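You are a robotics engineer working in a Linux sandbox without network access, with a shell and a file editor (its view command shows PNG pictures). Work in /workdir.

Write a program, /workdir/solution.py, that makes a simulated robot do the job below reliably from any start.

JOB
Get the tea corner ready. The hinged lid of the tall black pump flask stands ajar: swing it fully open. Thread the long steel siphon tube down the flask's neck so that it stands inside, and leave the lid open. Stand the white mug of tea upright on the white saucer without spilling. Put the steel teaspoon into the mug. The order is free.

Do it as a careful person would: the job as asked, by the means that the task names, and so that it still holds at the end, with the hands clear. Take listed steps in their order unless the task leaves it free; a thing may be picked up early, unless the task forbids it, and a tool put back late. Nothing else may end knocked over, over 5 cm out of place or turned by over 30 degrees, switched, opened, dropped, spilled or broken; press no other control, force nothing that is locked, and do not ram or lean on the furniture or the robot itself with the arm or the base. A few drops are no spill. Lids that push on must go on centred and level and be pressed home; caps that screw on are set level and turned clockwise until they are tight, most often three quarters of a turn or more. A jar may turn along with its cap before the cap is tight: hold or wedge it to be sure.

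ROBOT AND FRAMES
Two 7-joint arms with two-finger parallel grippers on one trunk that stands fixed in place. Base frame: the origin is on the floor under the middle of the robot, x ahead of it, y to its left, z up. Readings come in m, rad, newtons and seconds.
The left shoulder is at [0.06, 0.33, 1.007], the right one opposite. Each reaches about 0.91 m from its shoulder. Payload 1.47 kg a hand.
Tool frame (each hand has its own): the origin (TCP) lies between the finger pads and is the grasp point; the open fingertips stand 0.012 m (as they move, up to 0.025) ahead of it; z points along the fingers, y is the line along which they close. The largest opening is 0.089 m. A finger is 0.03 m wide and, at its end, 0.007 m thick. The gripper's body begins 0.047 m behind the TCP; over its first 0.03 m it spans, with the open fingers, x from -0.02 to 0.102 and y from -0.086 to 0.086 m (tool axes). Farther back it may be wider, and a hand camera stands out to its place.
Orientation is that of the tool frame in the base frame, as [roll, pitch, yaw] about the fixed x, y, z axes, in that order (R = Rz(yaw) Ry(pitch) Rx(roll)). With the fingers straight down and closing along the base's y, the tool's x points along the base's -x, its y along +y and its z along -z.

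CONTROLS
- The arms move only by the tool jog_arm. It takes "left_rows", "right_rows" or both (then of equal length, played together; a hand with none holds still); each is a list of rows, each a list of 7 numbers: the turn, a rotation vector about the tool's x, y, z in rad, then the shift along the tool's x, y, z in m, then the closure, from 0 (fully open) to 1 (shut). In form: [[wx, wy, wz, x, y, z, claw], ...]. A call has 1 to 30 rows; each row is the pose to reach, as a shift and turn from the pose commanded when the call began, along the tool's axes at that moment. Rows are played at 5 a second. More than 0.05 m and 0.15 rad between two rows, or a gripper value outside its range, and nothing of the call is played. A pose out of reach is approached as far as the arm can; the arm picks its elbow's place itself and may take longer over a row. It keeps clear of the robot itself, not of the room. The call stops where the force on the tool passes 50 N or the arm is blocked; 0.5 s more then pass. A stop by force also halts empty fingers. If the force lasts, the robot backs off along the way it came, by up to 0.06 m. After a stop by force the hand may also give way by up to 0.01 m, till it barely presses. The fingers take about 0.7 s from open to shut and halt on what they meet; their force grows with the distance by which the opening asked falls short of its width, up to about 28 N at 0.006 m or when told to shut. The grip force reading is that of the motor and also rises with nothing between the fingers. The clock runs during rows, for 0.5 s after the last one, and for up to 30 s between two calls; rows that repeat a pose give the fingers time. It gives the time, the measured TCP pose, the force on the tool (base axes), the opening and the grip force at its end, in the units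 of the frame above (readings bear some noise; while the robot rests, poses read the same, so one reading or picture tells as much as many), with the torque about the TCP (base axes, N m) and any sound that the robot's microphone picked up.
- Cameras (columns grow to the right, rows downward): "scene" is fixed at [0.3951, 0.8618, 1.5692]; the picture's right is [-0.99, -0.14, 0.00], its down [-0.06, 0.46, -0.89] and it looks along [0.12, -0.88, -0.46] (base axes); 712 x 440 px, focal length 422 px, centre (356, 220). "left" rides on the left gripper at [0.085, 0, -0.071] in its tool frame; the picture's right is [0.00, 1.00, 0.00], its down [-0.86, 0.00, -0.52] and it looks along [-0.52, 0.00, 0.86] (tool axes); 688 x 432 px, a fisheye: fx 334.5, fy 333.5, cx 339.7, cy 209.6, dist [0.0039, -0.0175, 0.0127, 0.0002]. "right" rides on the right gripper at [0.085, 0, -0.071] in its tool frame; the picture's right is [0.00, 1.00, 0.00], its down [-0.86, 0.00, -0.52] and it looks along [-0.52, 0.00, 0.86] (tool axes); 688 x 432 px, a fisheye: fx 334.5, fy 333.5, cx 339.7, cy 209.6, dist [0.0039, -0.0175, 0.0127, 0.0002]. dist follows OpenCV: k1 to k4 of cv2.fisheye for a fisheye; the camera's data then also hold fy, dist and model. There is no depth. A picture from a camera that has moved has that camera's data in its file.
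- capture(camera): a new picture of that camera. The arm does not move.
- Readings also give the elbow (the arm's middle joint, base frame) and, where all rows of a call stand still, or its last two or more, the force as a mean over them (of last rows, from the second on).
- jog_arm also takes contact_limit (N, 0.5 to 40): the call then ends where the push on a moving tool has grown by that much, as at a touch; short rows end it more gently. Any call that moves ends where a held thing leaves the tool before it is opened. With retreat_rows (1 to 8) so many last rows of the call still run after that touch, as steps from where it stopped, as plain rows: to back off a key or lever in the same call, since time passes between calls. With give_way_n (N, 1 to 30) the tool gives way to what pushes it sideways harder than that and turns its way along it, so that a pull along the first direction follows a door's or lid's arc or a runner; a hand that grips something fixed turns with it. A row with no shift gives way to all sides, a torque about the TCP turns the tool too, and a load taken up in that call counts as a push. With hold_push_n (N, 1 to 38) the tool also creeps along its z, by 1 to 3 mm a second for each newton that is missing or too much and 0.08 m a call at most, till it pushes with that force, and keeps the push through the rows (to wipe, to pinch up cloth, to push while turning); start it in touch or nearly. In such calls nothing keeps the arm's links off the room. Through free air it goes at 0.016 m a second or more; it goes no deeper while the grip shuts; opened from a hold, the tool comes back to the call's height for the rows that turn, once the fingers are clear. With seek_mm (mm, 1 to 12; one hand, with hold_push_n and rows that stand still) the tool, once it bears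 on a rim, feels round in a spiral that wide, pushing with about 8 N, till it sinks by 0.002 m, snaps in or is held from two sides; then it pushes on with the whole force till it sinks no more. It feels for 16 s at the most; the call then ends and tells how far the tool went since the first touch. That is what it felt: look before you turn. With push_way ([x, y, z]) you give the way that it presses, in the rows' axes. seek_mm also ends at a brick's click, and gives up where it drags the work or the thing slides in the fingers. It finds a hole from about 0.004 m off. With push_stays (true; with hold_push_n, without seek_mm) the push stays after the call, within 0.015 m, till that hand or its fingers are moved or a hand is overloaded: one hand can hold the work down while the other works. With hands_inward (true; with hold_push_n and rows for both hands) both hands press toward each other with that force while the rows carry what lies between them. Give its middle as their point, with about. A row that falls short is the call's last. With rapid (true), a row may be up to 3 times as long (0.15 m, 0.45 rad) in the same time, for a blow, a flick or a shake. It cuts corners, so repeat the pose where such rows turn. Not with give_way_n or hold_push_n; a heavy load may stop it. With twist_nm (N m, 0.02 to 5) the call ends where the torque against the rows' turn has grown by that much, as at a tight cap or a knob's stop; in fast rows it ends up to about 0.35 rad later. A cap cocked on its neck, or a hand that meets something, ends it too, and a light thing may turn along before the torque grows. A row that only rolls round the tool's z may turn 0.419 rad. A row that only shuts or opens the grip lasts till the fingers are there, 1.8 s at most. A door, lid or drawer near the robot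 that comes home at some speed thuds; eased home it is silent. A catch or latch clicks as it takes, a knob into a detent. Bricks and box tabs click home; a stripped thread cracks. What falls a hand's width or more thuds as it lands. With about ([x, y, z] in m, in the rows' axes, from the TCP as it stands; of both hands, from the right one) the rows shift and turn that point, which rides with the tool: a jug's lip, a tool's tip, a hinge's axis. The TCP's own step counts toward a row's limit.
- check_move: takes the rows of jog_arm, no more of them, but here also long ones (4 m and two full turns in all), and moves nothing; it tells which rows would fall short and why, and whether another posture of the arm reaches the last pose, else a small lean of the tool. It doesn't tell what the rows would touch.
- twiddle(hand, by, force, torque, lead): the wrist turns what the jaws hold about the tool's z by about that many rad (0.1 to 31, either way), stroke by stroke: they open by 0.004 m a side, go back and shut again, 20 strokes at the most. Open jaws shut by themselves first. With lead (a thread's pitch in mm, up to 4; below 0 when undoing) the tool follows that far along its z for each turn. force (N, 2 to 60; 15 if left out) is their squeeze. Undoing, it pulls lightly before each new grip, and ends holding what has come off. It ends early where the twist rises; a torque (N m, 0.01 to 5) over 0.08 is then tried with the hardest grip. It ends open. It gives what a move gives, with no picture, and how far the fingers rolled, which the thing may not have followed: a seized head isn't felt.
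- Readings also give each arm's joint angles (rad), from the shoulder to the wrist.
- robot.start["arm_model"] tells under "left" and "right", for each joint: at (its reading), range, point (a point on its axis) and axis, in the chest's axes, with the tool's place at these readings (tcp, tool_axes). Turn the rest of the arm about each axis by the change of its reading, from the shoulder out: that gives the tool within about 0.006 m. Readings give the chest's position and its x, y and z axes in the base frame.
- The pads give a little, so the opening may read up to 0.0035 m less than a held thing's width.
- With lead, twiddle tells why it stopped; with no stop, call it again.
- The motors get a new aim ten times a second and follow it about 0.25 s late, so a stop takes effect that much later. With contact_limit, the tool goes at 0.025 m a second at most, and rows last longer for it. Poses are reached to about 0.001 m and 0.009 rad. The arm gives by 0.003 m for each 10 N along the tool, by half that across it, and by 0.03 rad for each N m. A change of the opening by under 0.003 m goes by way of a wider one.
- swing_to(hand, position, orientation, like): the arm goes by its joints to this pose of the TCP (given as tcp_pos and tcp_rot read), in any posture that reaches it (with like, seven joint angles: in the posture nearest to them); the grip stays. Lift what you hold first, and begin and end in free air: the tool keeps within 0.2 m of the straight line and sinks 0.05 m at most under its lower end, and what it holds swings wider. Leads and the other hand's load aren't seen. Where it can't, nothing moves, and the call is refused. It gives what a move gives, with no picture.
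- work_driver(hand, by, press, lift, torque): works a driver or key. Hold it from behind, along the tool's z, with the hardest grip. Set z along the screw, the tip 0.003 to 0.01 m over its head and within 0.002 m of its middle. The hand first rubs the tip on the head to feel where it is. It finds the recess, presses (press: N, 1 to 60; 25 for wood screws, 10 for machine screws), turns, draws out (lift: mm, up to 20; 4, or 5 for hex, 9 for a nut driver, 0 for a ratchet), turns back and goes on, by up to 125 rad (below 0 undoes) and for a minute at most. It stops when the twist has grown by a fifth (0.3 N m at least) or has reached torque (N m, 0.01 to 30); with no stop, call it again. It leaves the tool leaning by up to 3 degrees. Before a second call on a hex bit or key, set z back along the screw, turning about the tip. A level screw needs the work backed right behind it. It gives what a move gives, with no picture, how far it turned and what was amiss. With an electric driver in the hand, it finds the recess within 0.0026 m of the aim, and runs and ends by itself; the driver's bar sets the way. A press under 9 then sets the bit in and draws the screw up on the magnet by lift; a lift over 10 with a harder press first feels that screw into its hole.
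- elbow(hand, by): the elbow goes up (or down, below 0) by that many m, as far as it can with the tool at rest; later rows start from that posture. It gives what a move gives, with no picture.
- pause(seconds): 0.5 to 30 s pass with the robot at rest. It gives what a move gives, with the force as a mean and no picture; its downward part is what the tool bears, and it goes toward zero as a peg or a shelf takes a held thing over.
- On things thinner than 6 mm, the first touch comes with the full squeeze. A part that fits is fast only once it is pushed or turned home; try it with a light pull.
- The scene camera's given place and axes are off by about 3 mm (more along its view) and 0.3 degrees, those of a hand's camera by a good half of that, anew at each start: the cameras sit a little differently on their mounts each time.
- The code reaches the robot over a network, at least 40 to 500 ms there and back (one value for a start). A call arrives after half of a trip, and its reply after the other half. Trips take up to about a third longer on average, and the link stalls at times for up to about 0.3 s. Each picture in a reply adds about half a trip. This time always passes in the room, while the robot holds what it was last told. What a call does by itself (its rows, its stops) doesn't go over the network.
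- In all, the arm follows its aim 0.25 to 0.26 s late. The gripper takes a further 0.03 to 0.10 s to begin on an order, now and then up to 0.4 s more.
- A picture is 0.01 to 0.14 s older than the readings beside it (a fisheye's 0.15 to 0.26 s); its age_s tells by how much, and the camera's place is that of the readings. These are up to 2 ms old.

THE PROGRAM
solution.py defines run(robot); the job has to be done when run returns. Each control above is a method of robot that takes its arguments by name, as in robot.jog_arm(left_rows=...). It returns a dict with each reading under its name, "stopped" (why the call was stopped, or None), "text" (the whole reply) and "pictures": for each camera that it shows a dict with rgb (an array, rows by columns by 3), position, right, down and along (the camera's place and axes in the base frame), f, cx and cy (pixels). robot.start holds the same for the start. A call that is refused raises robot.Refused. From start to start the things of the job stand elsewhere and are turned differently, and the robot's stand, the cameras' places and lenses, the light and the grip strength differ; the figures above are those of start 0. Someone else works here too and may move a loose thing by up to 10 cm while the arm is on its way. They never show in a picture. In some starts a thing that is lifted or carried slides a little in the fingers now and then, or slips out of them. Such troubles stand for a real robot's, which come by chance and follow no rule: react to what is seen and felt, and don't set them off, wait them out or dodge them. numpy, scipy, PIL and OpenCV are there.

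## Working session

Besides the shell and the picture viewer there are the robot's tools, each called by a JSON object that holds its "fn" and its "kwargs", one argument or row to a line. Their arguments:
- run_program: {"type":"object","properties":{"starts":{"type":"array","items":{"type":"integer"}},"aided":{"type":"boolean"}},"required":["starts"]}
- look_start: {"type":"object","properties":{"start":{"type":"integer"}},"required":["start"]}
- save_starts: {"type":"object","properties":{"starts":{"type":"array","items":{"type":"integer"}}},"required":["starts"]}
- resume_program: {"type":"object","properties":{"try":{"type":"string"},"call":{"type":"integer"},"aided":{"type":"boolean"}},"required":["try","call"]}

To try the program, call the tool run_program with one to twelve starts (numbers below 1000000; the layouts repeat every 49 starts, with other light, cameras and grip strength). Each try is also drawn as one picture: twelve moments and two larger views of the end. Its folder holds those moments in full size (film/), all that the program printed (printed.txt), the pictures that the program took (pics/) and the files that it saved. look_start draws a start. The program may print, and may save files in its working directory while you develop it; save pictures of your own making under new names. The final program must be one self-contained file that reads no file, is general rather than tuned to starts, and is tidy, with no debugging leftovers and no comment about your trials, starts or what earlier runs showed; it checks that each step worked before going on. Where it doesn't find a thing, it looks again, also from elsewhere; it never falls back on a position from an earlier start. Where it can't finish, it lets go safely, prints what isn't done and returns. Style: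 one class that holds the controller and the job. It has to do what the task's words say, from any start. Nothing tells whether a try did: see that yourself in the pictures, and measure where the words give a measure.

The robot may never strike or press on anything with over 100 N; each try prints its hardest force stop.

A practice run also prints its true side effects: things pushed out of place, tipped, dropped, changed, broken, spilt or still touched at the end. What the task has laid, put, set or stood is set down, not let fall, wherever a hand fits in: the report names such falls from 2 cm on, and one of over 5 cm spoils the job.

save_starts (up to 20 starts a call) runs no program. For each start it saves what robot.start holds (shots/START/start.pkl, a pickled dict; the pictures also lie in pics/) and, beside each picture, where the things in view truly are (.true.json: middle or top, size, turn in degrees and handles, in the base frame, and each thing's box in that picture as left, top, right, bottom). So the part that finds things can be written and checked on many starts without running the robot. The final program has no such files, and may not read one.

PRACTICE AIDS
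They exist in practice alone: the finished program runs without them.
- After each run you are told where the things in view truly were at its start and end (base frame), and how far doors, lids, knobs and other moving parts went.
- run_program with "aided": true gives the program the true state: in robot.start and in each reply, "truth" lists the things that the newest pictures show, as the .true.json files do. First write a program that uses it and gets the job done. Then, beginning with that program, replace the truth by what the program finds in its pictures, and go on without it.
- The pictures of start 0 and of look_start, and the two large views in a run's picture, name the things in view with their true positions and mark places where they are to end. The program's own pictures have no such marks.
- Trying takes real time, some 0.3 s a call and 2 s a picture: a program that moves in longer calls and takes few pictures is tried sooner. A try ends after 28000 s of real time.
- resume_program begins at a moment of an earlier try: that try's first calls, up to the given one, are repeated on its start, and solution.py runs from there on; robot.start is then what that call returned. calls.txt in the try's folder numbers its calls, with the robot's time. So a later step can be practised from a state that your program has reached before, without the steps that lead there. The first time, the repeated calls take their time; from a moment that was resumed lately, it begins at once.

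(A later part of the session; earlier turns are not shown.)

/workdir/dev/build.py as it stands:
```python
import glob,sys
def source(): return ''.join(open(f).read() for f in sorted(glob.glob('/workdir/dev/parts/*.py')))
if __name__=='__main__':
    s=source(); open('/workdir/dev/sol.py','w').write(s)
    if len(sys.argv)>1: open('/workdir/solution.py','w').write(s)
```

```bash
cd /workdir && sed -n 1,270p dev/parts/3b_job.py
```

```text
    # ---------------------------------------------------------------- the lid

    def lid_pushes(self, angles, count=5000):
        """Ways in which the shut fingers slip under the lid's beak and carry it over, and their merits."""
        rand = self.rng.uniform
        hinges, fingers, lid = self.hinge(angles), self.finger_balls(0.0), self.build(LID)
        pad = fingers[:, 3] < 0.01
        axes = self.facing(rand(-np.pi, np.pi, count), rand(-0.5, 0.7, count), rand(-np.pi, np.pi, count))
        axes = self.spin(-self.frames["flask"][:3, 1], rand(0, 1, (count, 1)) * (angles - angles.mean())) @ axes[:, None]
        axes = np.swapaxes(hinges[:, :3, :3], 1, 2) @ axes
        axes = axes[axes[..., 2, 2].min(1) > -0.45]
        slant = np.maximum(-axes[..., 2, 2], 0)
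        own = self.pose((0.172, 0, -0.04) - (0.014 + 0.02 * slant[..., None]) * axes[..., 2], axes)
        for _ in range(5):
            own[..., 2, 3] += np.minimum(self.hand_gap(own, fingers[pad], lid[-2:]), 0.04)
        clear = self.hand_gap(own, np.concatenate([HAND_BALLS, fingers[~pad]]), lid).min(1) > 0.005
        own, slant = own[clear], slant[clear].max(1)
        before, after = self.backing(self.shifted(own[:, 0], -0.02 * Z), 0.045, 0.0), self.shifted(own[:, -1:], -0.035 * Z)
        turning = np.linalg.norm(own[:, 0, :3, :3] - own[:, -1, :3, :3], axis=(1, 2))
        return np.concatenate([hinges[0] @ before, hinges @ own, hinges[-1] @ after], 1), 0.2 * turning - 3 * slant ** 2

    def lid_pinches(self, angles):
        """Ways in which the fingers take the lid's beak by its sides, from behind, and turn with it."""
        out, pitch, roll = self.mesh((0.150, 0.160, 0.170), np.radians(np.arange(40, 95, 3)), (0, np.pi))
        axes = self.facing(0.0, pitch, roll)
        own = self.pose(out[:, None] * X + 0.012 * Z - 0.011 * axes[..., 2], axes)
        own = own[self.hand_gap(own, HAND_BALLS, self.build(LID)) > 0.005]
        hinges = self.hinge(angles)
        ways = [hinges[0] @ self.backing(own, 0.06, 0.03), hinges @ own[:, None], hinges[-1] @ self.backing(own, 0.055)]
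        return np.concatenate(ways, 1), np.zeros(len(own))

    def reach_lid(self):
        """Brings a hand to the lid, to swing it all the way or else half of it; gives the hand, its way and its opening."""
        for goal in (LID_OPEN + 0.025, (self.lid + LID_OPEN) / 2):
            for strokes, opening in ((self.lid_pushes, 0.0), (self.lid_pinches, 0.075)):
                ways, merit = strokes(np.linspace(self.lid, goal, 7))
                room = self.hand_gap(ways, self.bare_balls(opening), self.scenery(["lid"])).min(1)
                good = np.flatnonzero((room > 0.01) & (self.spare_reach(ways).min(1) > 0))[:400]
                self.solids["lid"] = self.build(LID, self.hinge(self.lid)) + self.build(LID, self.hinge(goal))
                merit = (merit + np.minimum(room, 0.035) / 0.035)[good]
                with suppress(NoWay):
                    hand, k = self.approach(ways[good], dict.fromkeys(HANDS, merit), opening, "to the lid")
                    return hand, ways[good[k]], opening, goal
        raise NoWay("no safe way found to the lid")

    def swing_lid(self):
        hand, way, opening, goal = self.reach_lid()
        if opening:
            self.take(hand, "flask", way[:3], (0.02, 0.062))
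        else:
            self.confirm("flask")
            if self.ease(hand, way[1:2], 3) > 0.007:
                self.move(hand, way[:1])
                raise Trouble("something is in the way to the lid")
        if self.ease(hand, way[2:-1], 20 if opening else 8) < 0.015:
            self.lid = min(goal, LID_OPEN)
            self.solids["lid"] = self.build(LID, self.hinge(goal))
        self.let_go(hand, opening, way)

    def lid_is_open(self):
        self.find_flask()
        return self.lid > LID_OPEN - LID_SLACK

    # ---------------------------------------------------------------- the siphon

    def siphon_grips(self):
        """Tool poses in the siphon's frame, across its flange at several slants and depths, and their merits."""
        slant, roll, short = self.mesh(np.radians([12, 20, 28, 36, 44]), (0, np.pi), (0.004, 0.011))
        axes = self.facing(0.0, slant, roll)
        return self.pose(0.001 * Z - short[:, None] * axes[..., 2], axes), 100 * (0.011 - short)

    def siphon_picks(self, frame):
        """Clear ways down to the grips on the lying siphon: the ways, their grips and their merits."""
        grips, merit = self.siphon_grips()
        grip, twist = self.mesh(np.arange(len(grips)), (-0.15, 0.0, 0.15))
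        ways = self.backing(frame @ self.pose(axes=self.spin(Z, twist)) @ grips[grip], 0.08, 0.03, 0.0)
        balls = self.bare_balls(SIPHON_OPENING)
        room = self.hand_gap(ways, balls, self.scenery(["counter", "siphon", "spoon"])).min(1)
        free = (room > 0.008) & (self.hand_gap(ways[:, -1], balls, self.solids["counter"]) > 0.001)
        on_spoon = self.hand_gap(ways[:, -1], balls, self.solids.get("spoon", [])) < 0.002
        return ways[free], grip[free], (merit[grip] + np.minimum(room, 0.03) / 0.03 - 2 * np.abs(twist) - on_spoon)[free]

    def threaded(self, rise, lean, heading, lift=0.0):
        """Poses of the siphon this far short of its seat, its tube through the neck's middle; a lean of 1 just fits."""
        size = np.linalg.norm(lean, axis=-1) + 1e-9
        most = np.interp(rise, [0.008, 0.016, 0.045, 0.08, 0.11], [0.0, 0.25, 0.30, 0.40, 0.55]) + 5 * lift
        axes = self.spin(self.bearing(np.arctan2(lean[..., 0], -lean[..., 1])), most * np.minimum(size, 1))
        place = self.carry(self.frames["flask"], (NECK - 0.008) * Z)
        place = place + axes[..., 2] * np.expand_dims(SIPHON_SEAT + 0.008 + rise, -1)
        return self.pose(place + np.expand_dims(lift, -1) * Z, axes @ self.spin(Z, heading))

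    def threading_room(self, frames, tools, hands):
        """The least spare room that hand and tube have at the flask, beyond what each part of the scene needs."""
        balls = self.bare_balls(SIPHON_WIDTH + 0.004)
        return np.minimum.reduce([
            self.hand_gap(tools, balls, self.scenery(["flask", "lid", "siphon"])) - 0.010,
            self.hand_gap(tools, balls, self.solids["flask"] + self.solids["lid"]) - 0.003,
            self.hand_gap(frames, SIPHON_BALLS[3:], self.solids["lid"] + self.solids["flask"][1:]) + 0.002,
            0.3 * self.spare_reach(tools, hands)])

    def threadings(self, grips, rise, hands):
        """Tool ways that thread the siphon to this far short of its seat and back away: ways, grips and merits.

        A way is bred from a row of numbers: its grip, its heading, its last lean, its first lean and its turn.
        """
        rises = np.array([0.1865, 0.1865, 0.145] + [r for r in reversed(RISES) if r >= rise] + [rise])
        lift, part = np.r_[0.058, 0.02, np.zeros(len(rises) - 2)], np.interp(rises, [rise + 0.03, 0.18], [0, 1])

        def end_room(rows):
            frames = self.threaded(rise, rows[:, 2:4], rows[:, 1])
            tools = frames @ grips[rows[:, 0].astype(int)]
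            return np.minimum(self.threading_room(frames, tools, hands), self.threading_room(frames, away(tools), hands))

        def lay_out(rows):
            lean = rows[:, None, 2:4] + part[:, None] * (rows[:, None, 4:6] - rows[:, None, 2:4])
            frames = self.threaded(rises, lean, rows[:, 1:2] + part * np.clip(rows[:, 6:], -0.6, 0.6), lift)
            ways = frames @ grips[rows[:, :1].astype(int)]
            ways[:, -1] = away(ways[:, -1])
            room = self.threading_room(frames, ways, hands)
            merit = (np.minimum(room[:, :-4].min(1), 0.015) / 0.015 + np.minimum(room[:, -4:].min(1), 0.006) / 0.012
                     - np.arccos(np.minimum(frames[:, [1, -1], 2, 2], 1)) @ (0.7, 1.0))
            return ways, merit + 500 * np.minimum(room.min(1), 0), room.min(1) > 0

        def away(tools):
            return self.shifted(tools @ self.pose(-0.045 * Z), 0.008 * Z)

        rand = self.rng.uniform
        rows = np.c_[self.rng.integers(len(grips), size=3000), rand(-np.pi, np.pi, 3000), rand(-0.8, 0.8, (3000, 5))]
        rows = rows[np.argsort(-np.minimum(end_room(rows), 0), kind="stable")[:150 + 5 * len(grips)]]
        rows, room = self.climb(lambda rows: np.minimum(end_room(rows), 0.001), rows, (0, .15, .5, .5, 0, 0, 0), 6, 4)
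        rows = rows[room > -0.0005]
        if len(rows):
            rows = self.climb(lambda rows: lay_out(rows)[1], rows, (0, .04, .15, .15, .7, .7, .3), 7, 2 + 100 // len(rows))[0]
        ways, merit, free = lay_out(rows)
        return ways[free], rows[free, 0].astype(int), merit[free]

    def pick_siphon(self, may_shift):
        """Takes the siphon by its head, in a grip with which it can be lowered far; gives the hand."""
        self.find("siphon")
        grips, balls = self.siphon_grips()[0], self.bare_balls(SIPHON_OPENING)
        ways, grip, merit = self.siphon_picks(self.frames["siphon"])
        reach = {hand: self.prospects(hand, ways, balls) for hand in HANDS}
        worth = {hand: np.full(len(grips), -np.inf) for hand in HANDS}
        for rise, cost in RISES.items():
            threadings, used, value = self.threadings(grips, rise, HANDS)
            for hand in HANDS:
                value_here = value + self.prospects(hand, threadings, self.bare_balls(SIPHON_WIDTH)) - cost
                np.maximum.at(worth[hand], used, value_here)
            best = max(np.max(worth[hand][grip] + merit + reach[hand], initial=-np.inf) for hand in HANDS)
            if best > 5.7 - cost:
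                break
        if may_shift and best < max(values.max() for values in worth.values()) + 0.5:
            with suppress(NoWay):
                self.shift_siphon()
            return self.pick_siphon(False)
        hand, k = self.approach(ways, {hand: worth[hand][grip] + merit for hand in HANDS}, SIPHON_OPENING, "to the siphon")
        self.take(hand, "siphon", ways[k], (0.038, 0.052))
        self.hold(hand, "siphon", self.frames["siphon"], SIPHON_BALLS)
        self.move(hand, [self.shifted(self.aim[hand], 0.02 * Z), self.shifted(ways[k, 0], 0.01 * Z)], step=0.012)
        return hand

    def shift_siphon(self):
        """Takes the siphon by its tube and lays it where a hand can get at its head."""
        siphon, rand, count = self.frames["siphon"], self.rng.uniform, 400
        middle = self.carry(siphon, -0.05 * Z)
        turns = rand(-1, 1, count) * rand(0, np.pi, count)
        places = np.c_[self.corner[:2] + rand((0.05, 0.15), (0.25, 0.6), (count, 2)), np.full(count, middle[2])]
        moves = self.pose(places, self.spin(Z, turns)) @ self.pose(-middle)
        frames = moves @ siphon
        inside = self.carry(frames, SIPHON_BALLS[:, :3])[..., 0].min(1) > self.corner[0] + 0.05
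        free = self.hand_gap(frames, SIPHON_BALLS, self.scenery(["counter", "siphon"])) > 0.02
        value = np.array([np.sum(self.siphon_picks(frame)[2]) if ok else -np.inf
                          for frame, ok in zip(frames, inside & free)])
        to_wall = -frames[:, 1, 2]
        value = value / 40 + to_wall - 3 * np.linalg.norm(places - middle, axis=1) - 0.2 * np.abs(turns)
        best = np.argsort(-value)[:12]
        grasps = np.array([self.pose(middle - 0.015 * axes[:, 2], axes) for pitch in (1.15, np.pi / 2, 2.0)
                           for axes in self.facing(self.places["siphon"][2], pitch, np.array([0, np.pi]))])
        grasps, moved = np.tile(grasps, (len(best), 1, 1)), np.repeat(moves[best], len(grasps), 0)
        ways = np.stack([self.shifted(pose, up * Z) for pose, up in
                         [(grasps, 0.09), (grasps, 0.03), (grasps, 0), (grasps, 0.025)]]
                        + [self.shifted(moved @ grasps, up * Z) for up in (0.025, -0.001, 0.08)], 1)
        room = self.hand_gap(ways, self.bare_balls(0.03), self.scenery(["counter", "siphon", "spoon"])).min(1)
        merit = np.repeat(value[best], len(ways) // len(best)) + np.minimum(room, 0.03) / 0.03
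        good = np.isfinite(merit) & (room > 0.006)
        hand, k = self.approach(ways[good], dict.fromkeys(HANDS, merit[good]), 0.03, "to shift the siphon")
        way = ways[good][k]
        self.take(hand, "siphon", way[:3], (0.003, 0.012))
        self.hold(hand, "siphon", self.frames["siphon"], SIPHON_BALLS)
        self.move(hand, way[3:5], step=0.012, turn=0.06)
        self.ease(hand, way[5:6], 3, step=0.004)
        self.let_go(hand, 0.03, way)

    def reach_neck(self, hand):
        """Brings the siphon's tip over the neck; gives the tool's way down."""
        for rise in RISES:
            ways, _, merit = self.threadings(self.grip[None], rise, [hand])
            merit -= [0.5 * self.apart(self.aim[hand], way[0])[1] for way in ways]
            with suppress(NoWay):
                return ways[self.bring(hand, ways, merit, "to the neck", self.bare_balls(SIPHON_WIDTH))]
        raise NoWay("no safe way found into the flask's neck")

    def siphon_has_slid(self, hand):
        """Looks from the side, with the other hand, at how the siphon sits in the fingers, and notes a change."""
        tool, inside, tube = self.aim[hand], np.linalg.inv(self.grip), np.linspace(-0.04 * Z, -0.205 * Z, 24)
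        points, across = self.carry(tool @ inside, tube), np.cross(Y, inside[:3, 2])
        edgewise = points.mean(0) + np.outer((-1, 1), tool[:3, :3] @ across)
        try:
            view = self.look(points, [], (0.27, 0.65), (-0.2, 0.5), [*edgewise] * 2)
        except NoWay:
            return False
        self.rest(self.other(hand))
        slide, turn = self.mesh(np.linspace(-0.014, 0.014, 29), np.linspace(-0.5, 0.5, 201))
        frames = tool @ self.pose(slide[:, None] * across, self.spin(Y, turn)) @ inside
        likeness = self.rod_match(view, self.carry(frames, tube), 0.004) - 5 * np.abs(slide) - 0.3 * np.abs(turn)
        best = np.argmax(likeness)
        self.gauged = slide[best], turn[best], likeness[best], self.carry(frames[best], -0.092 * Z)
        if likeness[best] < 0.15 or np.linalg.norm(self.carry(frames[best], tube[-1]) - points[-1]) < 0.007:
            return False
        self.hold(hand, "siphon", frames[best], SIPHON_BALLS)
        return True

    def thread_siphon(self):
        hand = self.pick_siphon(True)
        self.watch()
        way = self.reach_neck(hand)
        for _ in range(3):
            if not self.siphon_has_slid(hand):
                break
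            way = self.reach_neck(hand)
        self.confirm("flask")
        if self.ease(hand, way[1:-1], 3) > 0.06:
            raise Trouble("the tube did not go down the neck")
        self.let_go(hand, SIPHON_WIDTH + 0.008, way)
        self.solids["siphon"] = [self.post(0, 0, 0.045, NECK, NECK + 0.08, self.frames["flask"])]
        self.stowed.add("siphon")

    def neck_is_covered(self):
        """Whether the siphon's black head hides the bright steel of the neck, from one of two sides."""
        neck, places = self.carry(self.frames["flask"], NECK * Z), []
        disc = neck + np.concatenate([self.ring(radius, 0, 48) for radius in (.004, .01, .015, .019, .022)])
        for _ in range(2):
            view = self.look(disc[::12] + 0.012 * Z, ["siphon"], (0.18, 0.3), (0.7, 1.3), places)
            shades = self.sample(view.shade, self.project(view, disc[(disc - neck) @ (neck - view.position) > 0]))
            if np.percentile(shades, 97) < np.median(view.shade[view.free > 0]) - 0.1:
                return True
            places.append(view.position)
        return False

    def siphon_is_in(self):
        self.find_flask()
        return "siphon" in self.stowed and self.neck_is_covered()

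    # ---------------------------------------------------------------- the mug

    def mug_carries(self, mug, grips, height):
        """Tool ways that carry the upright mug straight to above the saucer, for several turns of it."""
        turns = np.array([0, 0.4, -0.4, 0.8, -0.8, 1.3, -1.3, 2.0, -2.0])
        heading = np.arctan2(mug[1, 0], mug[0, 0])
        start, end = np.r_[mug[:2, 3], COUNTER + height], np.r_[self.places["saucer"][:2], COUNTER + height]
        places, part = np.linspace(start, end, 6), np.linspace(0, 1, 6)
        frames = self.pose(places, self.spin(Z, heading + turns[:, None] * part))
        frames = np.concatenate([frames, self.shifted(frames[:, -1:], (SAUCER_FLOOR - height) * Z)], 1)
        free = self.hand_gap(frames, MUG_BALLS, self.scenery(["counter", "mug", "saucer"])).min(1) > 0.003
        ways = frames[free, None] @ grips[:, None]
        ways = np.concatenate([ways, self.backing(ways[:, :, -1], 0.07)], 2)
        return ways, np.broadcast_to(-0.3 * np.abs(turns[free, None]), ways.shape[:2])

    def pick_mug(self):
```

```bash
cd /workdir && sed -n 271,470p dev/parts/3b_job.py; cat dev/logged.py; cat dev/lg
```

```text
        """Takes the mug from above, across its body; gives the hand."""
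        heading, pitch, roll = self.mesh(np.arange(24) * np.pi / 12, np.radians([88, 72, 56]), (0, np.pi))
        axes = self.facing(heading, pitch, roll)
        grips = self.pose((MUG_HEIGHT - 0.036 + 0.05 * np.cos(pitch) ** 2)[:, None] * Z, axes)
        reaches, balls = self.backing(self.frames["mug"] @ grips, 0.09, 0.045, 0.0), self.bare_balls(WIDEST)
        free = (self.hand_gap(reaches, balls, self.solids["mug"]).min(1) > 0.003) & (np.abs(np.sin(heading)) < 0.8)
        carries, merit = self.mug_carries(self.frames["mug"], grips[free], MUG_CARRY)
        merit = (merit + pitch[free] - 0.7 * np.abs(np.sin(heading[free]))).ravel()
        ways = np.concatenate([np.broadcast_to(reaches[free], carries.shape[:2] + (3, 4, 4)), carries], 2)
        ways = ways.reshape(-1, *ways.shape[2:])
        room = self.hand_gap(ways, balls, self.scenery(["mug"])).min(1)
        merit = merit + np.minimum(room, 0.03) / 0.03
        good = np.array([k for k in np.argsort(-merit) if room[k] > 0.008][:300], int)
        hand, k = self.approach(ways[good], dict.fromkeys(HANDS, merit[good]), WIDEST, "to the mug")
        self.take(hand, "mug", ways[good[k], :3], (0.066, 0.083))
        self.hold(hand, "mug", self.frames["mug"], MUG_BALLS)
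        return hand

    def mug_way(self, hand, height):
        """The best way to carry the held mug low and level to the saucer, set it down and back away."""
        for extra in (0.0, 0.02, 0.06):
            ways, merit = self.mug_carries(self.aim[hand] @ np.linalg.inv(self.grip), self.grip[None], height + extra)
            ways, merit, balls = ways[:, 0], merit[:, 0], self.bare_balls(WIDEST)
            along, good = self.follow(hand, np.tile(self.joints(hand), (len(ways), 1)), ways)
            worth, safe = self.rate(hand, along, balls)
            good &= safe & (self.hand_gap(ways, balls, self.scenery()).min(1) > 0.005)
            if good.any():
                return ways[np.argmax(np.where(good, worth + merit, -np.inf))]
        raise NoWay("no safe way found to the saucer")

    def carry_mug(self, hand, poses):
        """Carries the mug a short stretch at a time; tells whether it still hangs in the hand at the end."""
        way = self.trace([self.aim[hand], *poses], 0.008, 0.05)
        for stretch in np.array_split(way, (len(way) + 2) // 3):
            self.move(hand, stretch)
            if self.now[hand + "_ft_force"][2] > -MUG_PULL:
                return False
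        return True

    def place_mug(self):
        hand, height = self.pick_mug(), MUG_CARRY
        for _ in range(4):
            way, saucer = self.mug_way(hand, height), self.frames["saucer"][:3, 3]
            if self.carry_mug(hand, way[:-2]):
                self.check("saucer", hand)
                shift = self.frames["saucer"][:3, 3] - saucer
                if np.linalg.norm(shift) < 0.015:
                    if self.ease(hand, self.shifted(way[-3:-1], [shift, shift - 0.012 * Z]), 3, step=0.003) < 0.001:
                        break
                    return self.let_go(hand, WIDEST, way)
            elif np.linalg.norm((self.aim[hand][:3, 3] - saucer)[:2]) > SAUCER_RADIUS + MUG_RADIUS + 0.005:
                self.let_go(hand, WIDEST, way)
                raise Trouble("the mug slid down onto the counter")
            else:
                height, self.trail = height + 0.025, list(self.shifted(self.trail, 0.025 * Z))
        raise Trouble("the mug did not come down on the saucer")

    def mug_is_placed(self):
        self.find("saucer")
        self.find("mug")
        return np.linalg.norm(self.places["mug"][:2] - self.places["saucer"][:2]) < 0.014

    # ---------------------------------------------------------------- the spoon

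    def spoon_grips(self):
        """Tool poses in the spoon's frame, across its handle with the fingertips on the counter, and their merits."""
        along, slant, roll = self.mesh((-0.046, -0.034), (-0.4, -0.2, 0, 0.2, 0.4, 0.6), (0, np.pi))
        axes = self.facing(0.0, np.pi / 2 - slant, roll)
        tips = np.c_[along + 0.008 * np.sign(slant), 0 * slant, 0.015 * np.abs(np.sin(slant))]
        return self.pose(tips - self.fingertip(0.01) * axes[..., 2], axes), -3 * np.abs(slant)

    def spoon_dips(self, grips):
        """Tool ways that stand the spoon in the mug, leaning toward its rim, and back away: ways, grips and merits."""
        rand, count = self.rng.uniform, 1000
        grip, heading, twist = self.rng.integers(len(grips), size=count), rand(-np.pi, np.pi, count), rand(-1, 1, count)
        short = self.rng.choice((0.0, 0.006, 0.012), count)
        out, up, lean = np.array([(0.004, MUG_HEIGHT + 0.045, 0.3), (0.002, MUG_HEIGHT, 0.3), (0.006, 0.045, 0.36),
                                  (0.012, 0.009, 0.42)]).T
        tips = self.frames["mug"][:3, 3] + self.bearing(heading)[:, None] * out[:, None] + Z * (up + short[:, None])[..., None]
        axes = self.spin(Z, heading)[:, None] @ self.spin(Y, np.pi / 2 - lean) @ self.spin(X, twist)[:, None]
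        ways = self.pose(tips, axes) @ self.pose((-SPOON_LENGTH / 2, 0, -0.008)) @ grips[grip, None]
        ways = np.concatenate([ways, self.shifted(self.backing(ways[:, -1], 0.05), 0.015 * Z)], 1)
        free = self.hand_gap(ways, self.bare_balls(0.025), self.scenery(["spoon"])).min(1) > 0.002
        free = np.flatnonzero(free & (self.spare_reach(ways).min(1) > 0))[:250]
        return ways[free], grip[free], (-0.4 * np.abs(twist) - 80 * short)[free]

    def pick_spoon(self):
        """Takes the spoon by its handle and lifts it; gives the hand."""
        balls, (grips, grip_merit) = self.bare_balls(SPOON_OPENING), self.spoon_grips()
        grip, skew = self.mesh(np.arange(len(grips)), (0.0, 0.25, -0.25, 0.5, -0.5))
        pivots = grips[grip] @ self.pose(self.fingertip(0.01) * Z)
        pivots[:, :3, :3] = np.eye(3)
        frames = self.frames["spoon"] @ pivots @ self.pose(axes=self.spin(Z, skew)) @ np.linalg.inv(pivots)
        ways = np.stack([self.shifted(self.backing(frames @ grips[grip], back)[:, 0], up * Z)
                         for back, up in ((0.055, 0.02), (0, 0.02), (0, -0.003))], 1)
        others = self.scenery(["counter", "spoon"])
        room = self.hand_gap(ways, balls, others).min(1)
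        free = (room > 0.003) & ((self.hand_gap(frames, SPOON_BALLS, others) > 0) | (skew == 0))
        merit = np.where(free, np.minimum(room, 0.015) / 0.015 + grip_merit[grip] - 2 * np.abs(skew), -np.inf)
        dips, used, value = self.spoon_dips(grips)
        worth = {hand: np.full(len(grips), -np.inf) for hand in HANDS}
        for hand in HANDS:
            np.maximum.at(worth[hand], used, value + self.prospects(hand, dips, balls))
        hand, k = self.approach(ways, {hand: worth[hand][grip] + merit for hand in HANDS}, SPOON_OPENING, "to the spoon")
        self.take(hand, "spoon", ways[k], (0.0012, 0.02))
        self.hold(hand, "spoon", self.aim[hand] @ np.linalg.inv(grips[grip[k]]), SPOON_BALLS)
        self.move(hand, [self.shifted(self.aim[hand], 0.025 * Z)], step=0.012)
        return hand

    def place_spoon(self):
        self.find("mug")
        self.find("spoon")
        hand = self.pick_spoon()
        self.watch()
        ways, _, merit = self.spoon_dips(self.grip[None])
        way = ways[self.bring(hand, ways, merit, "to the mug")]
        self.confirm("mug")
        if self.ease(hand, way[1:-1], 2.5) > 0.03:
            raise Trouble("the spoon did not go into the mug")
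        self.let_go(hand, 0.025, way)
        self.solids["spoon"] = [self.post(0, 0, 0.06, MUG_HEIGHT, 0.145, self.frames["mug"])]
        self.stowed.add("spoon")

    def stem_likeness(self, view):
        """How like a spoon's handle, leaning out over the mug's rim, the view looks at best."""
        stem = np.linspace(-.03 * Z, .045 * Z, 24)

        def score(rows):
            heading, lean, skew = rows[:, 0], np.clip(rows[:, 1], .15, .65), np.clip(rows[:, 2], -.5, .5)
            rim = self.frames["mug"][:3, 3] + self.bearing(heading) * 0.032 + MUG_HEIGHT * Z
            points = self.carry(self.pose(rim, self.spin(Z, heading + skew) @ self.spin(Y, lean)), stem)
            return np.maximum(self.rod_match(view, points, 0.001), self.rod_match(view, points, 0.003))

        rows = np.array(self.mesh(np.arange(120) * np.pi / 60, (.25, .35, .45, .55), (-.3, 0, .3))).T
        return self.climb(score, rows[np.argsort(-score(rows))[:20]], (.04, .06, .15), 8, 10)[1][0]

    def spoon_is_in(self):
        if "spoon" not in self.stowed:
            return False
        top = self.carry(self.frames["mug"], self.ring(0.055, 0.12, 8))
        return self.stem_likeness(self.look(top, ["mug", "spoon"], (0.2, 0.27), (1.1, np.pi / 2))) > 0.2

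    # ---------------------------------------------------------------- the job

    def survey(self):
        """Looks over the counter, so that the hands know what to keep clear of."""
        plans = [self.look_over(spot) for spot in SPOTS[:2]]
        for name in HIDERS:
            row, likeness = self.search(name, plans)
            if likeness > LIKELY:
                self.note(name, row)
        if "mug" not in self.places:
            self.find("mug")
        del self.solids["unseen"]

    def attempt(self, is_done, act):
        """Acts until a step is seen to be done, a few times at most; tells whether it is."""
        troubles = []
        for tries_left in range(6, -1, -1):
            try:
                if is_done():
                    return True
                if tries_left:
                    act()
            except (Trouble, self.robot.Refused) as trouble:
                print(f"Trouble: {trouble}.")
                for hand in HANDS:
                    if len(self.load[hand]):
                        with suppress(Trouble):
                            self.put_back(hand)
                troubles.append(type(trouble))
                if troubles.count(Lost) == 2 or troubles.count(NoWay) == 3:
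                    break
        return False

    def work(self):
        views = [self.read_picture(picture) for picture in self.now["pictures"].values()]
        self.find_room(views)
        self.note_flask(self.search_flask(views, views)[0])
        self.attempt(lambda: "unseen" not in self.solids, self.survey)
        lid = "the flask's lid is not fully open", self.lid_is_open, self.swing_lid
        siphon = "the siphon is not seen in the flask", self.siphon_is_in, self.thread_siphon
        mug = "the mug is not seen on the saucer", self.mug_is_placed, self.place_mug
        spoon = "the spoon is not seen in the mug", self.spoon_is_in, self.place_spoon
        done = {lack: self.attempt(is_done, act) for lack, is_done, act in (lid, siphon, mug, spoon, mug, lid)}
        for hand in HANDS:
            self.attempt(lambda: self.resting[hand], lambda: self.rest(hand))
        undone = [lack for lack in done if not done[lack]]
        print("Not done: " + "; ".join(undone) + "." if undone else "The tea corner is ready.")


def run(robot):
    TeaCorner(robot).work()
"the real program with a log (log.txt) and tagged pictures (data.pkl); the truth, if given, is only logged"
from aid import *
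import traceback,inspect,builtins
def chain(k=2): return '<'.join([f.function for f in inspect.stack(0)[k:] if f.filename.endswith('sol.py')][:3])
class Logged(TeaCorner):
    def setup(s): s.th={}; s.data=[]; s.f=open('log.txt','w'); s.merge(s.robot.start.get('truth')); s.t0=time.process_time()
    def say(s,*a): print('%5.0f'%s.now['time_s'],s.robot.n,*a,file=s.f,flush=True)
    def merge(s,ts):
        s.th=dict(s.th)
        for t in ts or []: s.th[t['name']]=t
    def capture(s,cam):
        r=s.robot.capture(camera=cam); s.merge(r.get('truth')); p=dict(r['pictures'][cam]); v=s.read_picture(p)
        p['png']=cv2.imencode('.png',p.pop('rgb'))[1]
        s.data.append(dict(tag=chain(),cam=cam,pic=p,th=s.th,seen=[t['name'] for t in r.get('truth') or []],now={k:v for k,v in s.now.items() if k not in('pictures','text','truth')},load=dict(s.load),
            solids=dict(s.solids),places=dict(s.places),frames=dict(s.frames),corner=s.corner,lid=s.lid,stowed=set(s.stowed),nscenes=len(s.scenes)))
        return v
    def err(s,name,row):
        if NAME[name] not in s.th: return np.round(row,3)
        e=row-true_row(name,s.th); return '[%.1f %.1f %.0f]'%(1000*e[0],1000*e[1],np.degrees(wrap(e[2])))
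    def search(s,name,plans,known=None):
        row,like=TeaCorner.search(s,name,plans,known); rows,v=s.rivals; far=np.linalg.norm(rows[:,:2]-row[:2],axis=1)>0.03
        s.say(' #%d'%(len(s.data)-1),chain(),name,len(plans),s.err(name,row),'like %.2f'%like,'gap %.2f'%(v[0]-v[far].max(initial=-9)),'' if known is None else 'vis %.2f'%s.in_sight(name,plans[0]))
        return row,like
    def search_flask(s,views,finest):
        row,sc=TeaCorner.search_flask(s,views,finest); e=row
        if 'far flask lid' in s.th: e=row-np.r_[lidframe(s.th),np.radians(s.th['far flask lid']['now'])]
        s.say(' #%d'%(len(s.data)-1),chain(),'flask',len(finest),'[%.1f %.1f %.0f %.0f]'%(1000*e[0],1000*e[1],np.degrees(wrap(e[2])),np.degrees(e[3])),'lid %.0f score %.2f'%(np.degrees(row[3]),sc)); return row,sc
    def ease(s,hand,poses,limit,step=0.005):
        r=TeaCorner.ease(s,hand,poses,limit,step)
        if s.now['stopped'] or r>0.003: s.say('  ease',chain(),hand,'short %.3f'%r,s.now[hand+'_ft_force'])
        return r
    def hold(s,hand,name,frame,balls): s.say('  hold',hand,name,s.opening(hand)); TeaCorner.hold(s,hand,name,frame,balls)
    def reach_neck(s,hand):
        w=TeaCorner.reach_neck(s,hand); s.say('  rise',list(RISES)[11-len(w)],'grip',np.round(s.grip[[2,0],[2,3]],3)); return w
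    def siphon_has_slid(s,hand):
        s.gauged=0,0,-9,np.zeros(3); r=TeaCorner.siphon_has_slid(s,hand); g=s.gauged
        s.say(' #%d'%(len(s.data)-1),'slid',r,'%.1fmm %.1fdeg like %.2f'%(g[0]*1000,np.degrees(g[1]),g[2]),np.round(1000*(g[3]-s.th['flask siphon']['centre'])) if s.th else ''); return r
    def reach_lid(s):
        r=TeaCorner.reach_lid(s); s.say('  lid',r[0],r[2],'%.0f'%np.degrees(r[3])); return r
    def neck_is_covered(s):
        r=TeaCorner.neck_is_covered(s); s.say(' #%d'%(len(s.data)-1),'covered',r); return r
    def stem_likeness(s,*a):
        r=TeaCorner.stem_likeness(s,*a); s.say(' #%d'%(len(s.data)-1),'stem %.2f'%r); return r
    def attempt(s,is_done,act):
        r=TeaCorner.attempt(s,is_done,act); s.say('==',act.__name__,r); return r
def run(robot):
    import sol
    n=which(robot); r=Spy(robot,False); r.pics=type('N',(),{'append':lambda s,x:0})(); c=Logged(r); c.setup(); t0=time.time()
    sol.print=lambda *a: (c.say('!!',*a),builtins.print(*a))
    try: c.work()
    except Exception as e: c.say(traceback.format_exc()); print(traceback.format_exc()[-600:])
    c.say('real %.0fs cpu %.0fs'%(time.time()-t0,time.process_time()-c.t0))
    pickle.dump(dict(n=n,data=c.data,log=r.log,start={k:v for k,v in robot.start.items() if k!='pictures'}),open('data.pkl','wb'))
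#!/bin/bash
# lg run [grep-v pattern]
sed -e 's/<attempt<work//; s/<attempt//; s/<thread_siphon//; s/_is_open//; s/_is_placed//; s/  */ /g; s/gap 9\.[0-9]*//' /workdir/runs/$1/log.txt | cut -c1-${W:-105}
```

```bash
cd /workdir && cp solution.py dev/stub.py && cat dev/stub.py && python3 dev/build.py x && wc solution.py && cat /tmp/t1.py /tmp/par.sh && cat dev/aid.py dev/vt.py dev/fake.py
```

```text
import sys
sys.path.insert(0, "/workdir/dev")
from logged import run
 1515 10426 89244 solution.py
import sys; sys.path.insert(0,'/workdir/dev')
from fake import *
class O(TeaCorner):
    def confirm(s,h): pass
    def find(s,n): pass
    def watch(s): pass
    def capture(s,h):
        T=s.tool(h); return SimpleNamespace(position=s.carry(T,CAMERA_AT))
    def take(s,h,n,way,w): s.move(h,way); s.claw[h]=1-(w[0]+0.008)/WIDEST; s.jog(h,[s.aim[h]]); s.trail=[s.aim[h]]; s.notes.append(n[:3]+':'+h[0])
    def reach_neck(s,h):
        r0=s.robot.rows; w=TeaCorner.reach_neck(s,h); s.notes.append('rise %.3f short %.3f rows %d'%(list(RISES)[11-len(w)],-np.linalg.inv(s.grip)[2,3]*-1,s.robot.rows-r0)); return w
    def rod_match(s,v,P,r):
        h=[h for h in HANDS if len(s.load[h])][0]; d=P.mean((0,1))-v.position; s.notes.append('view %.2f %.2f'%(abs(s.unit(d)@s.aim[h][:3,1]),np.linalg.norm(d))); return np.zeros(len(P))
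for s in [int(a) for a in sys.argv[1:]] or range(49):
    f=Fake(s); c=O(f); c.notes=[]; furnish(c,s); th=truth(s); know(c,th); t0=time.time(); line='%2d %4d '%(s,np.degrees(lidframe(th)[2]))
    try:
        c.swing_lid()
        if c.lid<LID_OPEN: line+='2x '; c.swing_lid()
        line+='lid %s '%(f.trail[-1][0][0])
    except Trouble as e: line+=str(e)
    know(c,th,LID_OPEN); t0=time.time()
    try: c.thread_siphon()
    except Trouble as e: line+=str(e)
    print(line,*c.notes,'%.0fs'%(time.time()-t0),flush=True)
export OMP_NUM_THREADS=1 OPENBLAS_NUM_THREADS=1
f=$1; shift
if [ $# -eq 0 ]; then set -- $(seq 0 48); fi
a=();b=();k=0; for s in "$@"; do if [ $((k%2)) -eq 0 ]; then a+=($s); else b+=($s); fi; k=$((k+1)); done
python3 $f "${a[@]}" > /tmp/o1 2>&1 &
if [ ${#b[@]} -gt 0 ]; then python3 $f "${b[@]}" > /tmp/o2 2>&1; else : > /tmp/o2; fi
wait
cat /tmp/o1 /tmp/o2 | sort -n -s | cut -c1-200
import sys,pickle,time,numpy as np
sys.path.insert(0,'/workdir/dev')
from sol import *
np.set_printoptions(precision=3,suppress=True,linewidth=170)
from summ import truth
class Spy:
    def __init__(s,r,verbose=True): s._r=r; s.start=r.start; s.Refused=r.Refused; s.log=[]; s.pics=[]; s.verbose=verbose; s.last=r.start; s.n=0
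    def __getattr__(s,name):
        f=getattr(s._r,name)
        def g(**kw):
            t=time.time(); r=f(**kw); s.n+=1
            if name=='capture':
                p=r['pictures'][kw['camera']]; p=dict(p); p['truth']=r.get('truth'); p['name']=kw['camera']; p['read']={k:v for k,v in s.last.items() if k not in('pictures','text')}; s.pics.append(p)
            elif name!='check_move':
                s.last=r; s.log.append((name,kw,{k:v for k,v in r.items() if k!='pictures'}))
                h=kw.get('hand') or ('left' if 'left_rows' in kw else 'right')
                extra=[l for l in r['text'].split('\n') if not l.startswith(('left_','right_','time_s','chest')) and 'joints allow' not in l]
                if s.verbose: print(s.n,name,h,'t',r['time_s'],r[h+'_tcp_pos'],'F',r[h+'_ft_force'],'w',r[h+'_opening'],r[h+'_grip_force'],('dq',(np.array(r[h+'_joint angles'])-kw['like']).round(2).tolist()) if 'like' in kw else '',r['stopped'] or '',extra or '','%.1fs'%(time.time()-t))
            return r
        return g
    def save(s,name='exp.pkl'): pickle.dump({'log':s.log,'pics':s.pics,'start':s.start},open(name,'wb'))
def which(robot):
    import json
    p=robot.start['pictures']['scene']['position']; best=None
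    import os
    return int(os.getcwd().split('start')[-1].split('_')[0])%49
def lidframe(th):
    l=th['far flask lid']; ax=np.array(l['axis'],float); ax/=np.linalg.norm(ax); fr=np.array([-ax[1],ax[0],0]); c=np.array(l['pivot'])+0.068*fr
    return c[0],c[1],np.arctan2(fr[1],fr[0])
def corner_of(s):
    c=truth(s)['flask siphon']['centre']; return np.array([0.40+c[0]-0.518,-0.47+c[1]+0.097])
def furnish(c,n):
    c.corner=np.r_[corner_of(n),0]; c.solids={k:c.build(v,c.pose(c.corner)) for k,v in ROOM.items() if k!='unseen'}
NAME={'mug':'mug','saucer':'saucer','spoon':'teaspoon','siphon':'flask siphon'}
def wrap(a): return (a+np.pi)%(2*np.pi)-np.pi
def true_row(name,th):
    t=th[NAME[name]]; a=np.radians(t['yaw']); x,y=t['centre'][:2]
    if name=='mug': return np.array([x-0.0195*np.cos(a),y-0.0195*np.sin(a),a])
    if name=='siphon': return np.array([x-0.002,y-0.0905,-np.pi/2-0.018])
    return np.array([x,y,a if name=='spoon' else 0])
def know(c,th,lid=None):
    c.note_flask(np.r_[lidframe(th),np.radians(th['far flask lid']['now']) if lid is None else lid])
    for k in ('saucer','mug','siphon','spoon'):
        if NAME[k] in th: c.note(k,true_row(k,th))
"vision test bed for data.pkl of logged.py"
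from ds import *
from logged import *
import geo
from types import SimpleNamespace as NS
def ctl(d): return TeaCorner(NS(start=d['start']))
def view(c,e):
    c.now=e['now']; c.load=dict(e['load']); c.solids=dict(e['solids']); c.places=dict(e['places']); c.frames=dict(e['frames']); c.corner=e['corner']; c.lid=e['lid']
    return c.read_picture(pic(e))
def load(run): return pickle.load(open(f'/workdir/runs/{run}/data.pkl','rb'))
def crop(c,v,P,size=400,pad=25,up=3,colour=(0,255,0)):
    im=cv2.resize(gam(np.ascontiguousarray(v.rgb[...,::-1]).astype(np.uint8),0.7),None,fx=up,fy=up,interpolation=cv2.INTER_CUBIC); uv=(c.project(v,P)+0.5)*up
    for u,w in uv: cv2.circle(im,(int(u),int(w)),1,colour,-1)
    m=(uv.min(0)+uv.max(0))/2; h=int(max(np.ptp(uv,axis=0))/2+pad*up)
    return cv2.resize(cv2.getRectSubPix(im,(2*h,2*h),tuple(map(float,m))),(size,size),interpolation=cv2.INTER_AREA)
def sheet(ims,n=3):
    ims=list(ims)
    while len(ims)%n: ims.append(0*ims[0])
    cv2.imwrite('/workdir/view/m.png',np.vstack([np.hstack(ims[i:i+n]) for i in range(0,len(ims),n)]))
"kinematic stand-in for the robot"
from aid import *
from geo import load
class Fake:
    class Refused(Exception): pass
    def __init__(s,n):
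        s.start=load(n); s.now=dict(s.start); s.m=TeaCorner(s); s.calls=0; s.rows=0; s.trail=[]
    def jog_arm(s,**kw):
        now=dict(s.now); now['stopped']=None; s.calls+=1
        for h in HANDS:
            rows=kw.get(h+'_rows')
            if rows is None: continue
            rows=np.array(rows); s.rows+=len(rows); s.m.now=s.now
            q=s.m.joints(h); T=s.m.tool_at(h,q[None])[0]
            T0=s.m.tool(h)
            way=np.array([T0@s.m.pose(r[3:6],Rotation.from_rotvec(r[:3]).as_matrix()) for r in rows])
            al,good=s.m.follow(h,q[None],way[None]); q=al[0,-1]; T=s.m.tool_at(h,q[None])[0]
            now[h+'_joint angles']=q.tolist(); now[h+'_tcp_pos']=T[:3,3].tolist(); now[h+'_tcp_rot']=Rotation.from_matrix(T[:3,:3]).as_euler('xyz').tolist()
            now[h+'_opening']=WIDEST*(1-rows[-1,6]); s.trail.append((h,al[0]))
        now['time_s']=s.now['time_s']+0.2*len(kw.get("left_rows") or kw.get("right_rows"))+0.8
        s.now=now; return now
```

{"fn": "run_program", "kwargs": {
  "starts": [1000,1003]
}}

```text
start 1000: the program ran to its end; ended at 315 s after 132 calls; force stops 0; side effects: none; picture: runs/017_start1000/film.png
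truly, at the start (base frame, m): far flask lid middle [0.631, -0.182, 1.243], turned to 34.3 degrees (shut 0.0, open 95.0); flask siphon middle [0.368, -0.097, 0.915], turned 148.0 degrees; mug middle [0.57, 0.247, 0.945], turned -88.0 degrees; saucer middle [0.396, 0.188, 0.911], turned 3.0 degrees; teaspoon middle [0.422, 0.07, 0.907], turned 2.0 degrees; pump flask middle [0.623, -0.201, 1.046], turned -23.0 degrees; far flask pump middle [0.642, -0.157, 1.251], slid to -0.0 (shut 0.0, open 0.022); bottle cap middle [0.626, 0.064, 1.187], turned -140.0 degrees; soap bottle flip cap middle [0.705, 0.204, 1.106], turned to 152.0 degrees (shut 0.0, open 160.0); bottle cap middle [0.703, 0.138, 1.187], turned -132.0 degrees; tap spout middle [0.701, 0.546, 1.162], turned to 0.0 degrees (shut 0.0, open 115.0); water bottle middle [0.626, 0.064, 1.045], turned -140.0 degrees
truly, at the end (base frame, m): far flask lid middle [0.665, -0.102, 1.263], turned to 95.0 degrees (shut 0.0, open 95.0); flask siphon middle [0.637, -0.174, 1.081], turned -123.0 degrees; flask top [0.628, -0.189, 0.949], turned -23.0 degrees; mug middle [0.397, 0.18, 0.952], turned -88.0 degrees; saucer middle [0.396, 0.188, 0.911], turned 3.0 degrees; teaspoon middle [0.413, 0.212, 0.976], turned -144.0 degrees
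truly, parts that move: far flask lid turns from 0 (shut) to 95 (open) degrees: 34.3 at the start, 34.3 to 95 on the way, 95 at the end; far flask pump slides from 0 (shut) to 22 (open) mm: -0 at the start, -0 to -0 on the way, -0 at the end; soap bottle flip cap turns from 0 (shut) to 160 (open) degrees: 152 at the start, 152 to 152 on the way, 152 at the end; tap spout turns from 0 (shut) to 115 (open) degrees: 0 at the start, 0 to 0 on the way, 0 at the end; tap lever turns from 0 (shut) to 45 (open) degrees: -0 at the start, -0 to -0 on the way, -0 at the end; far window handle turns from 0 (shut) to 90 (open) degrees: 0 at the start, 0 to 0 on the way, 0 at the end
Trouble: no safe way found to the mug.
The tea corner is ready.

start 1003: the program ran to its end; ended at 374 s after 144 calls; force stops 0; side effects: none; picture: runs/017_start1003/film.png
truly, at the start (base frame, m): far flask lid middle [0.626, -0.194, 1.243], turned to 34.3 degrees (shut 0.0, open 95.0); flask siphon middle [0.418, -0.147, 0.915], turned 148.0 degrees; mug middle [0.564, 0.183, 0.945], turned -101.0 degrees; saucer middle [0.4, 0.164, 0.911], turned 84.0 degrees; teaspoon middle [0.468, 0.005, 0.907], turned -3.0 degrees; far flask pump middle [0.6, -0.199, 1.251], slid to -0.0 (shut 0.0, open 0.022); pump flask middle [0.647, -0.191, 1.046], turned 100.0 degrees
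truly, at the end (base frame, m): far flask lid middle [0.541, -0.21, 1.263], turned to 95.0 degrees (shut 0.0, open 95.0); flask siphon middle [0.637, -0.187, 1.074], turned -112.0 degrees; mug middle [0.395, 0.145, 0.952], turned -103.0 degrees; saucer middle [0.396, 0.163, 0.911], turned 84.0 degrees; teaspoon middle [0.404, 0.139, 0.977], turned 103.0 degrees; far flask pump middle [0.521, -0.213, 1.243], slid to -0.0 (shut 0.0, open 0.022)
truly, parts that move: far flask lid turns from 0 (shut) to 95 (open) degrees: 34.3 at the start, 34.3 to 95 on the way, 95 at the end; far flask pump slides from 0 (shut) to 22 (open) mm: -0 at the start, -0 to -0 on the way, -0 at the end; soap bottle flip cap turns from 0 (shut) to 160 (open) degrees: 152 at the start, 152 to 152 on the way, 152 at the end; tap spout turns from 0 (shut) to 115 (open) degrees: 0 at the start, 0 to 0 on the way, 0 at the end; tap lever turns from 0 (shut) to 45 (open) degrees: -0 at the start, -0 to -0 on the way, -0 at the end; far window handle turns from 0 (shut) to 90 (open) degrees: 0 at the start, 0 to 0 on the way, 0 at the end; corner cupboard door turns from 0 (shut) to 92 (open) degrees: 0 at the start, 0 to 0 on the way, 0 at the end
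Trouble: the siphon slipped out of the fingers.
The tea corner is ready.
```

View /workdir/runs/017_start1000/film.png

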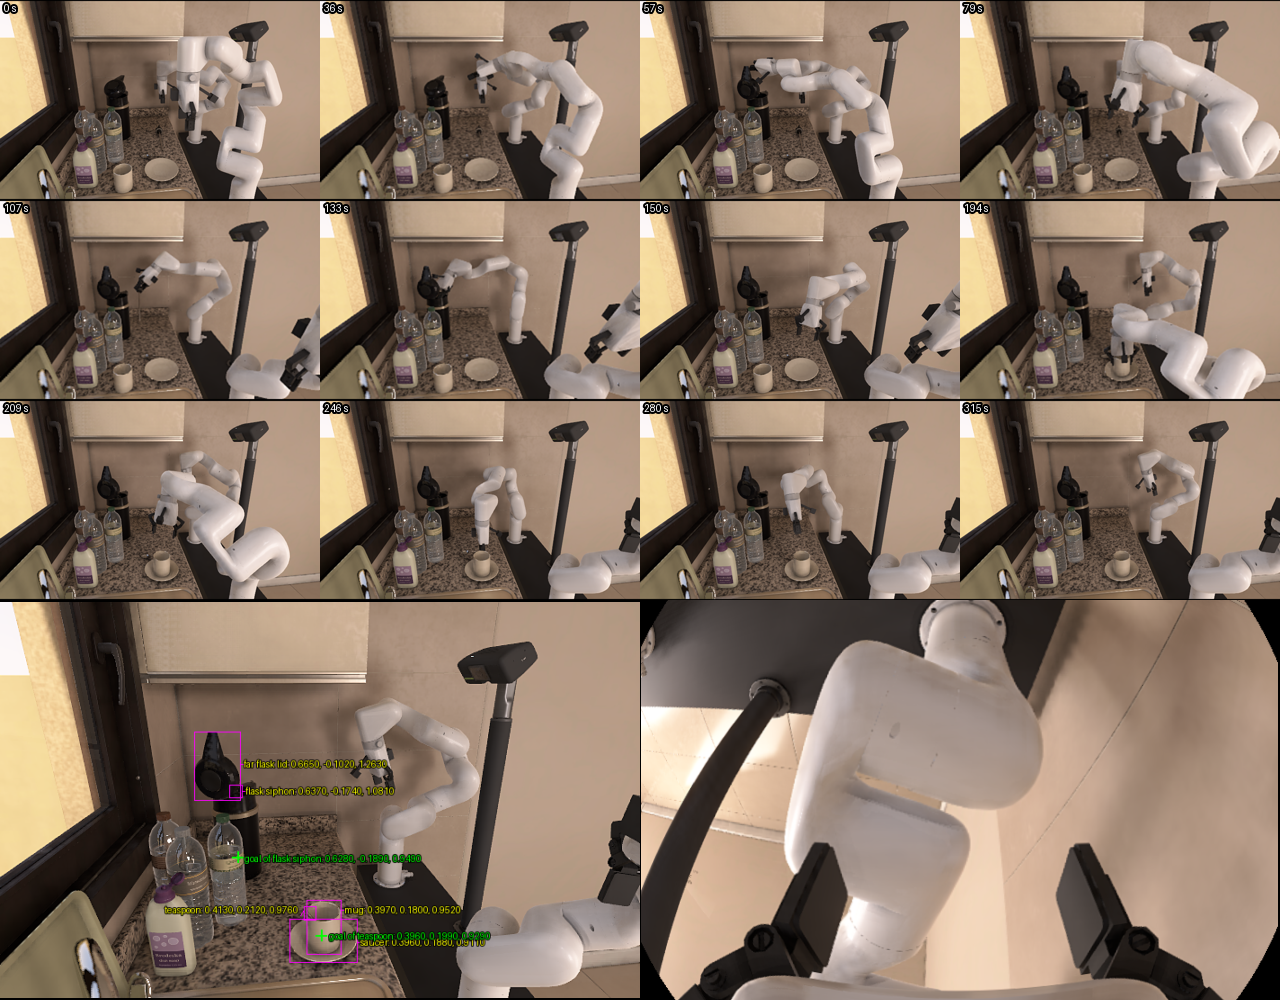

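```bash
cd /workdir && cp solution.py dev/old/safe_017.py && cp dev/stub.py solution.py && ls runs/017_start1000 runs/017_start1000/pics | head -60
```

```text
runs/017_start1000:
calls.txt
film
film.png
pics
printed.txt
solution.py

runs/017_start1000/pics:
000_left.json
000_left.png
000_right.json
000_right.png
000_scene.json
000_scene.png
004_left.json
004_left.png
007_left.json
007_left.png
008_scene.json
008_scene.png
010_left.json
010_left.png
014_scene.json
014_scene.png
021_scene.json
021_scene.png
024_left.json
024_left.png
025_scene.json
025_scene.png
027_left.json
027_left.png
028_scene.json
028_scene.png
030_left.json
030_left.png
037_right.json
037_right.png
039_right.json
039_right.png
044_scene.json
044_scene.png
050_left.json
050_left.png
052_scene.json
052_scene.png
059_scene.json
059_scene.png
062_right.json
062_right.png
065_right.json
065_right.png
066_scene.json
066_scene.png
068_right.json
068_right.png
069_scene.json
069_scene.png
071_right.json
```

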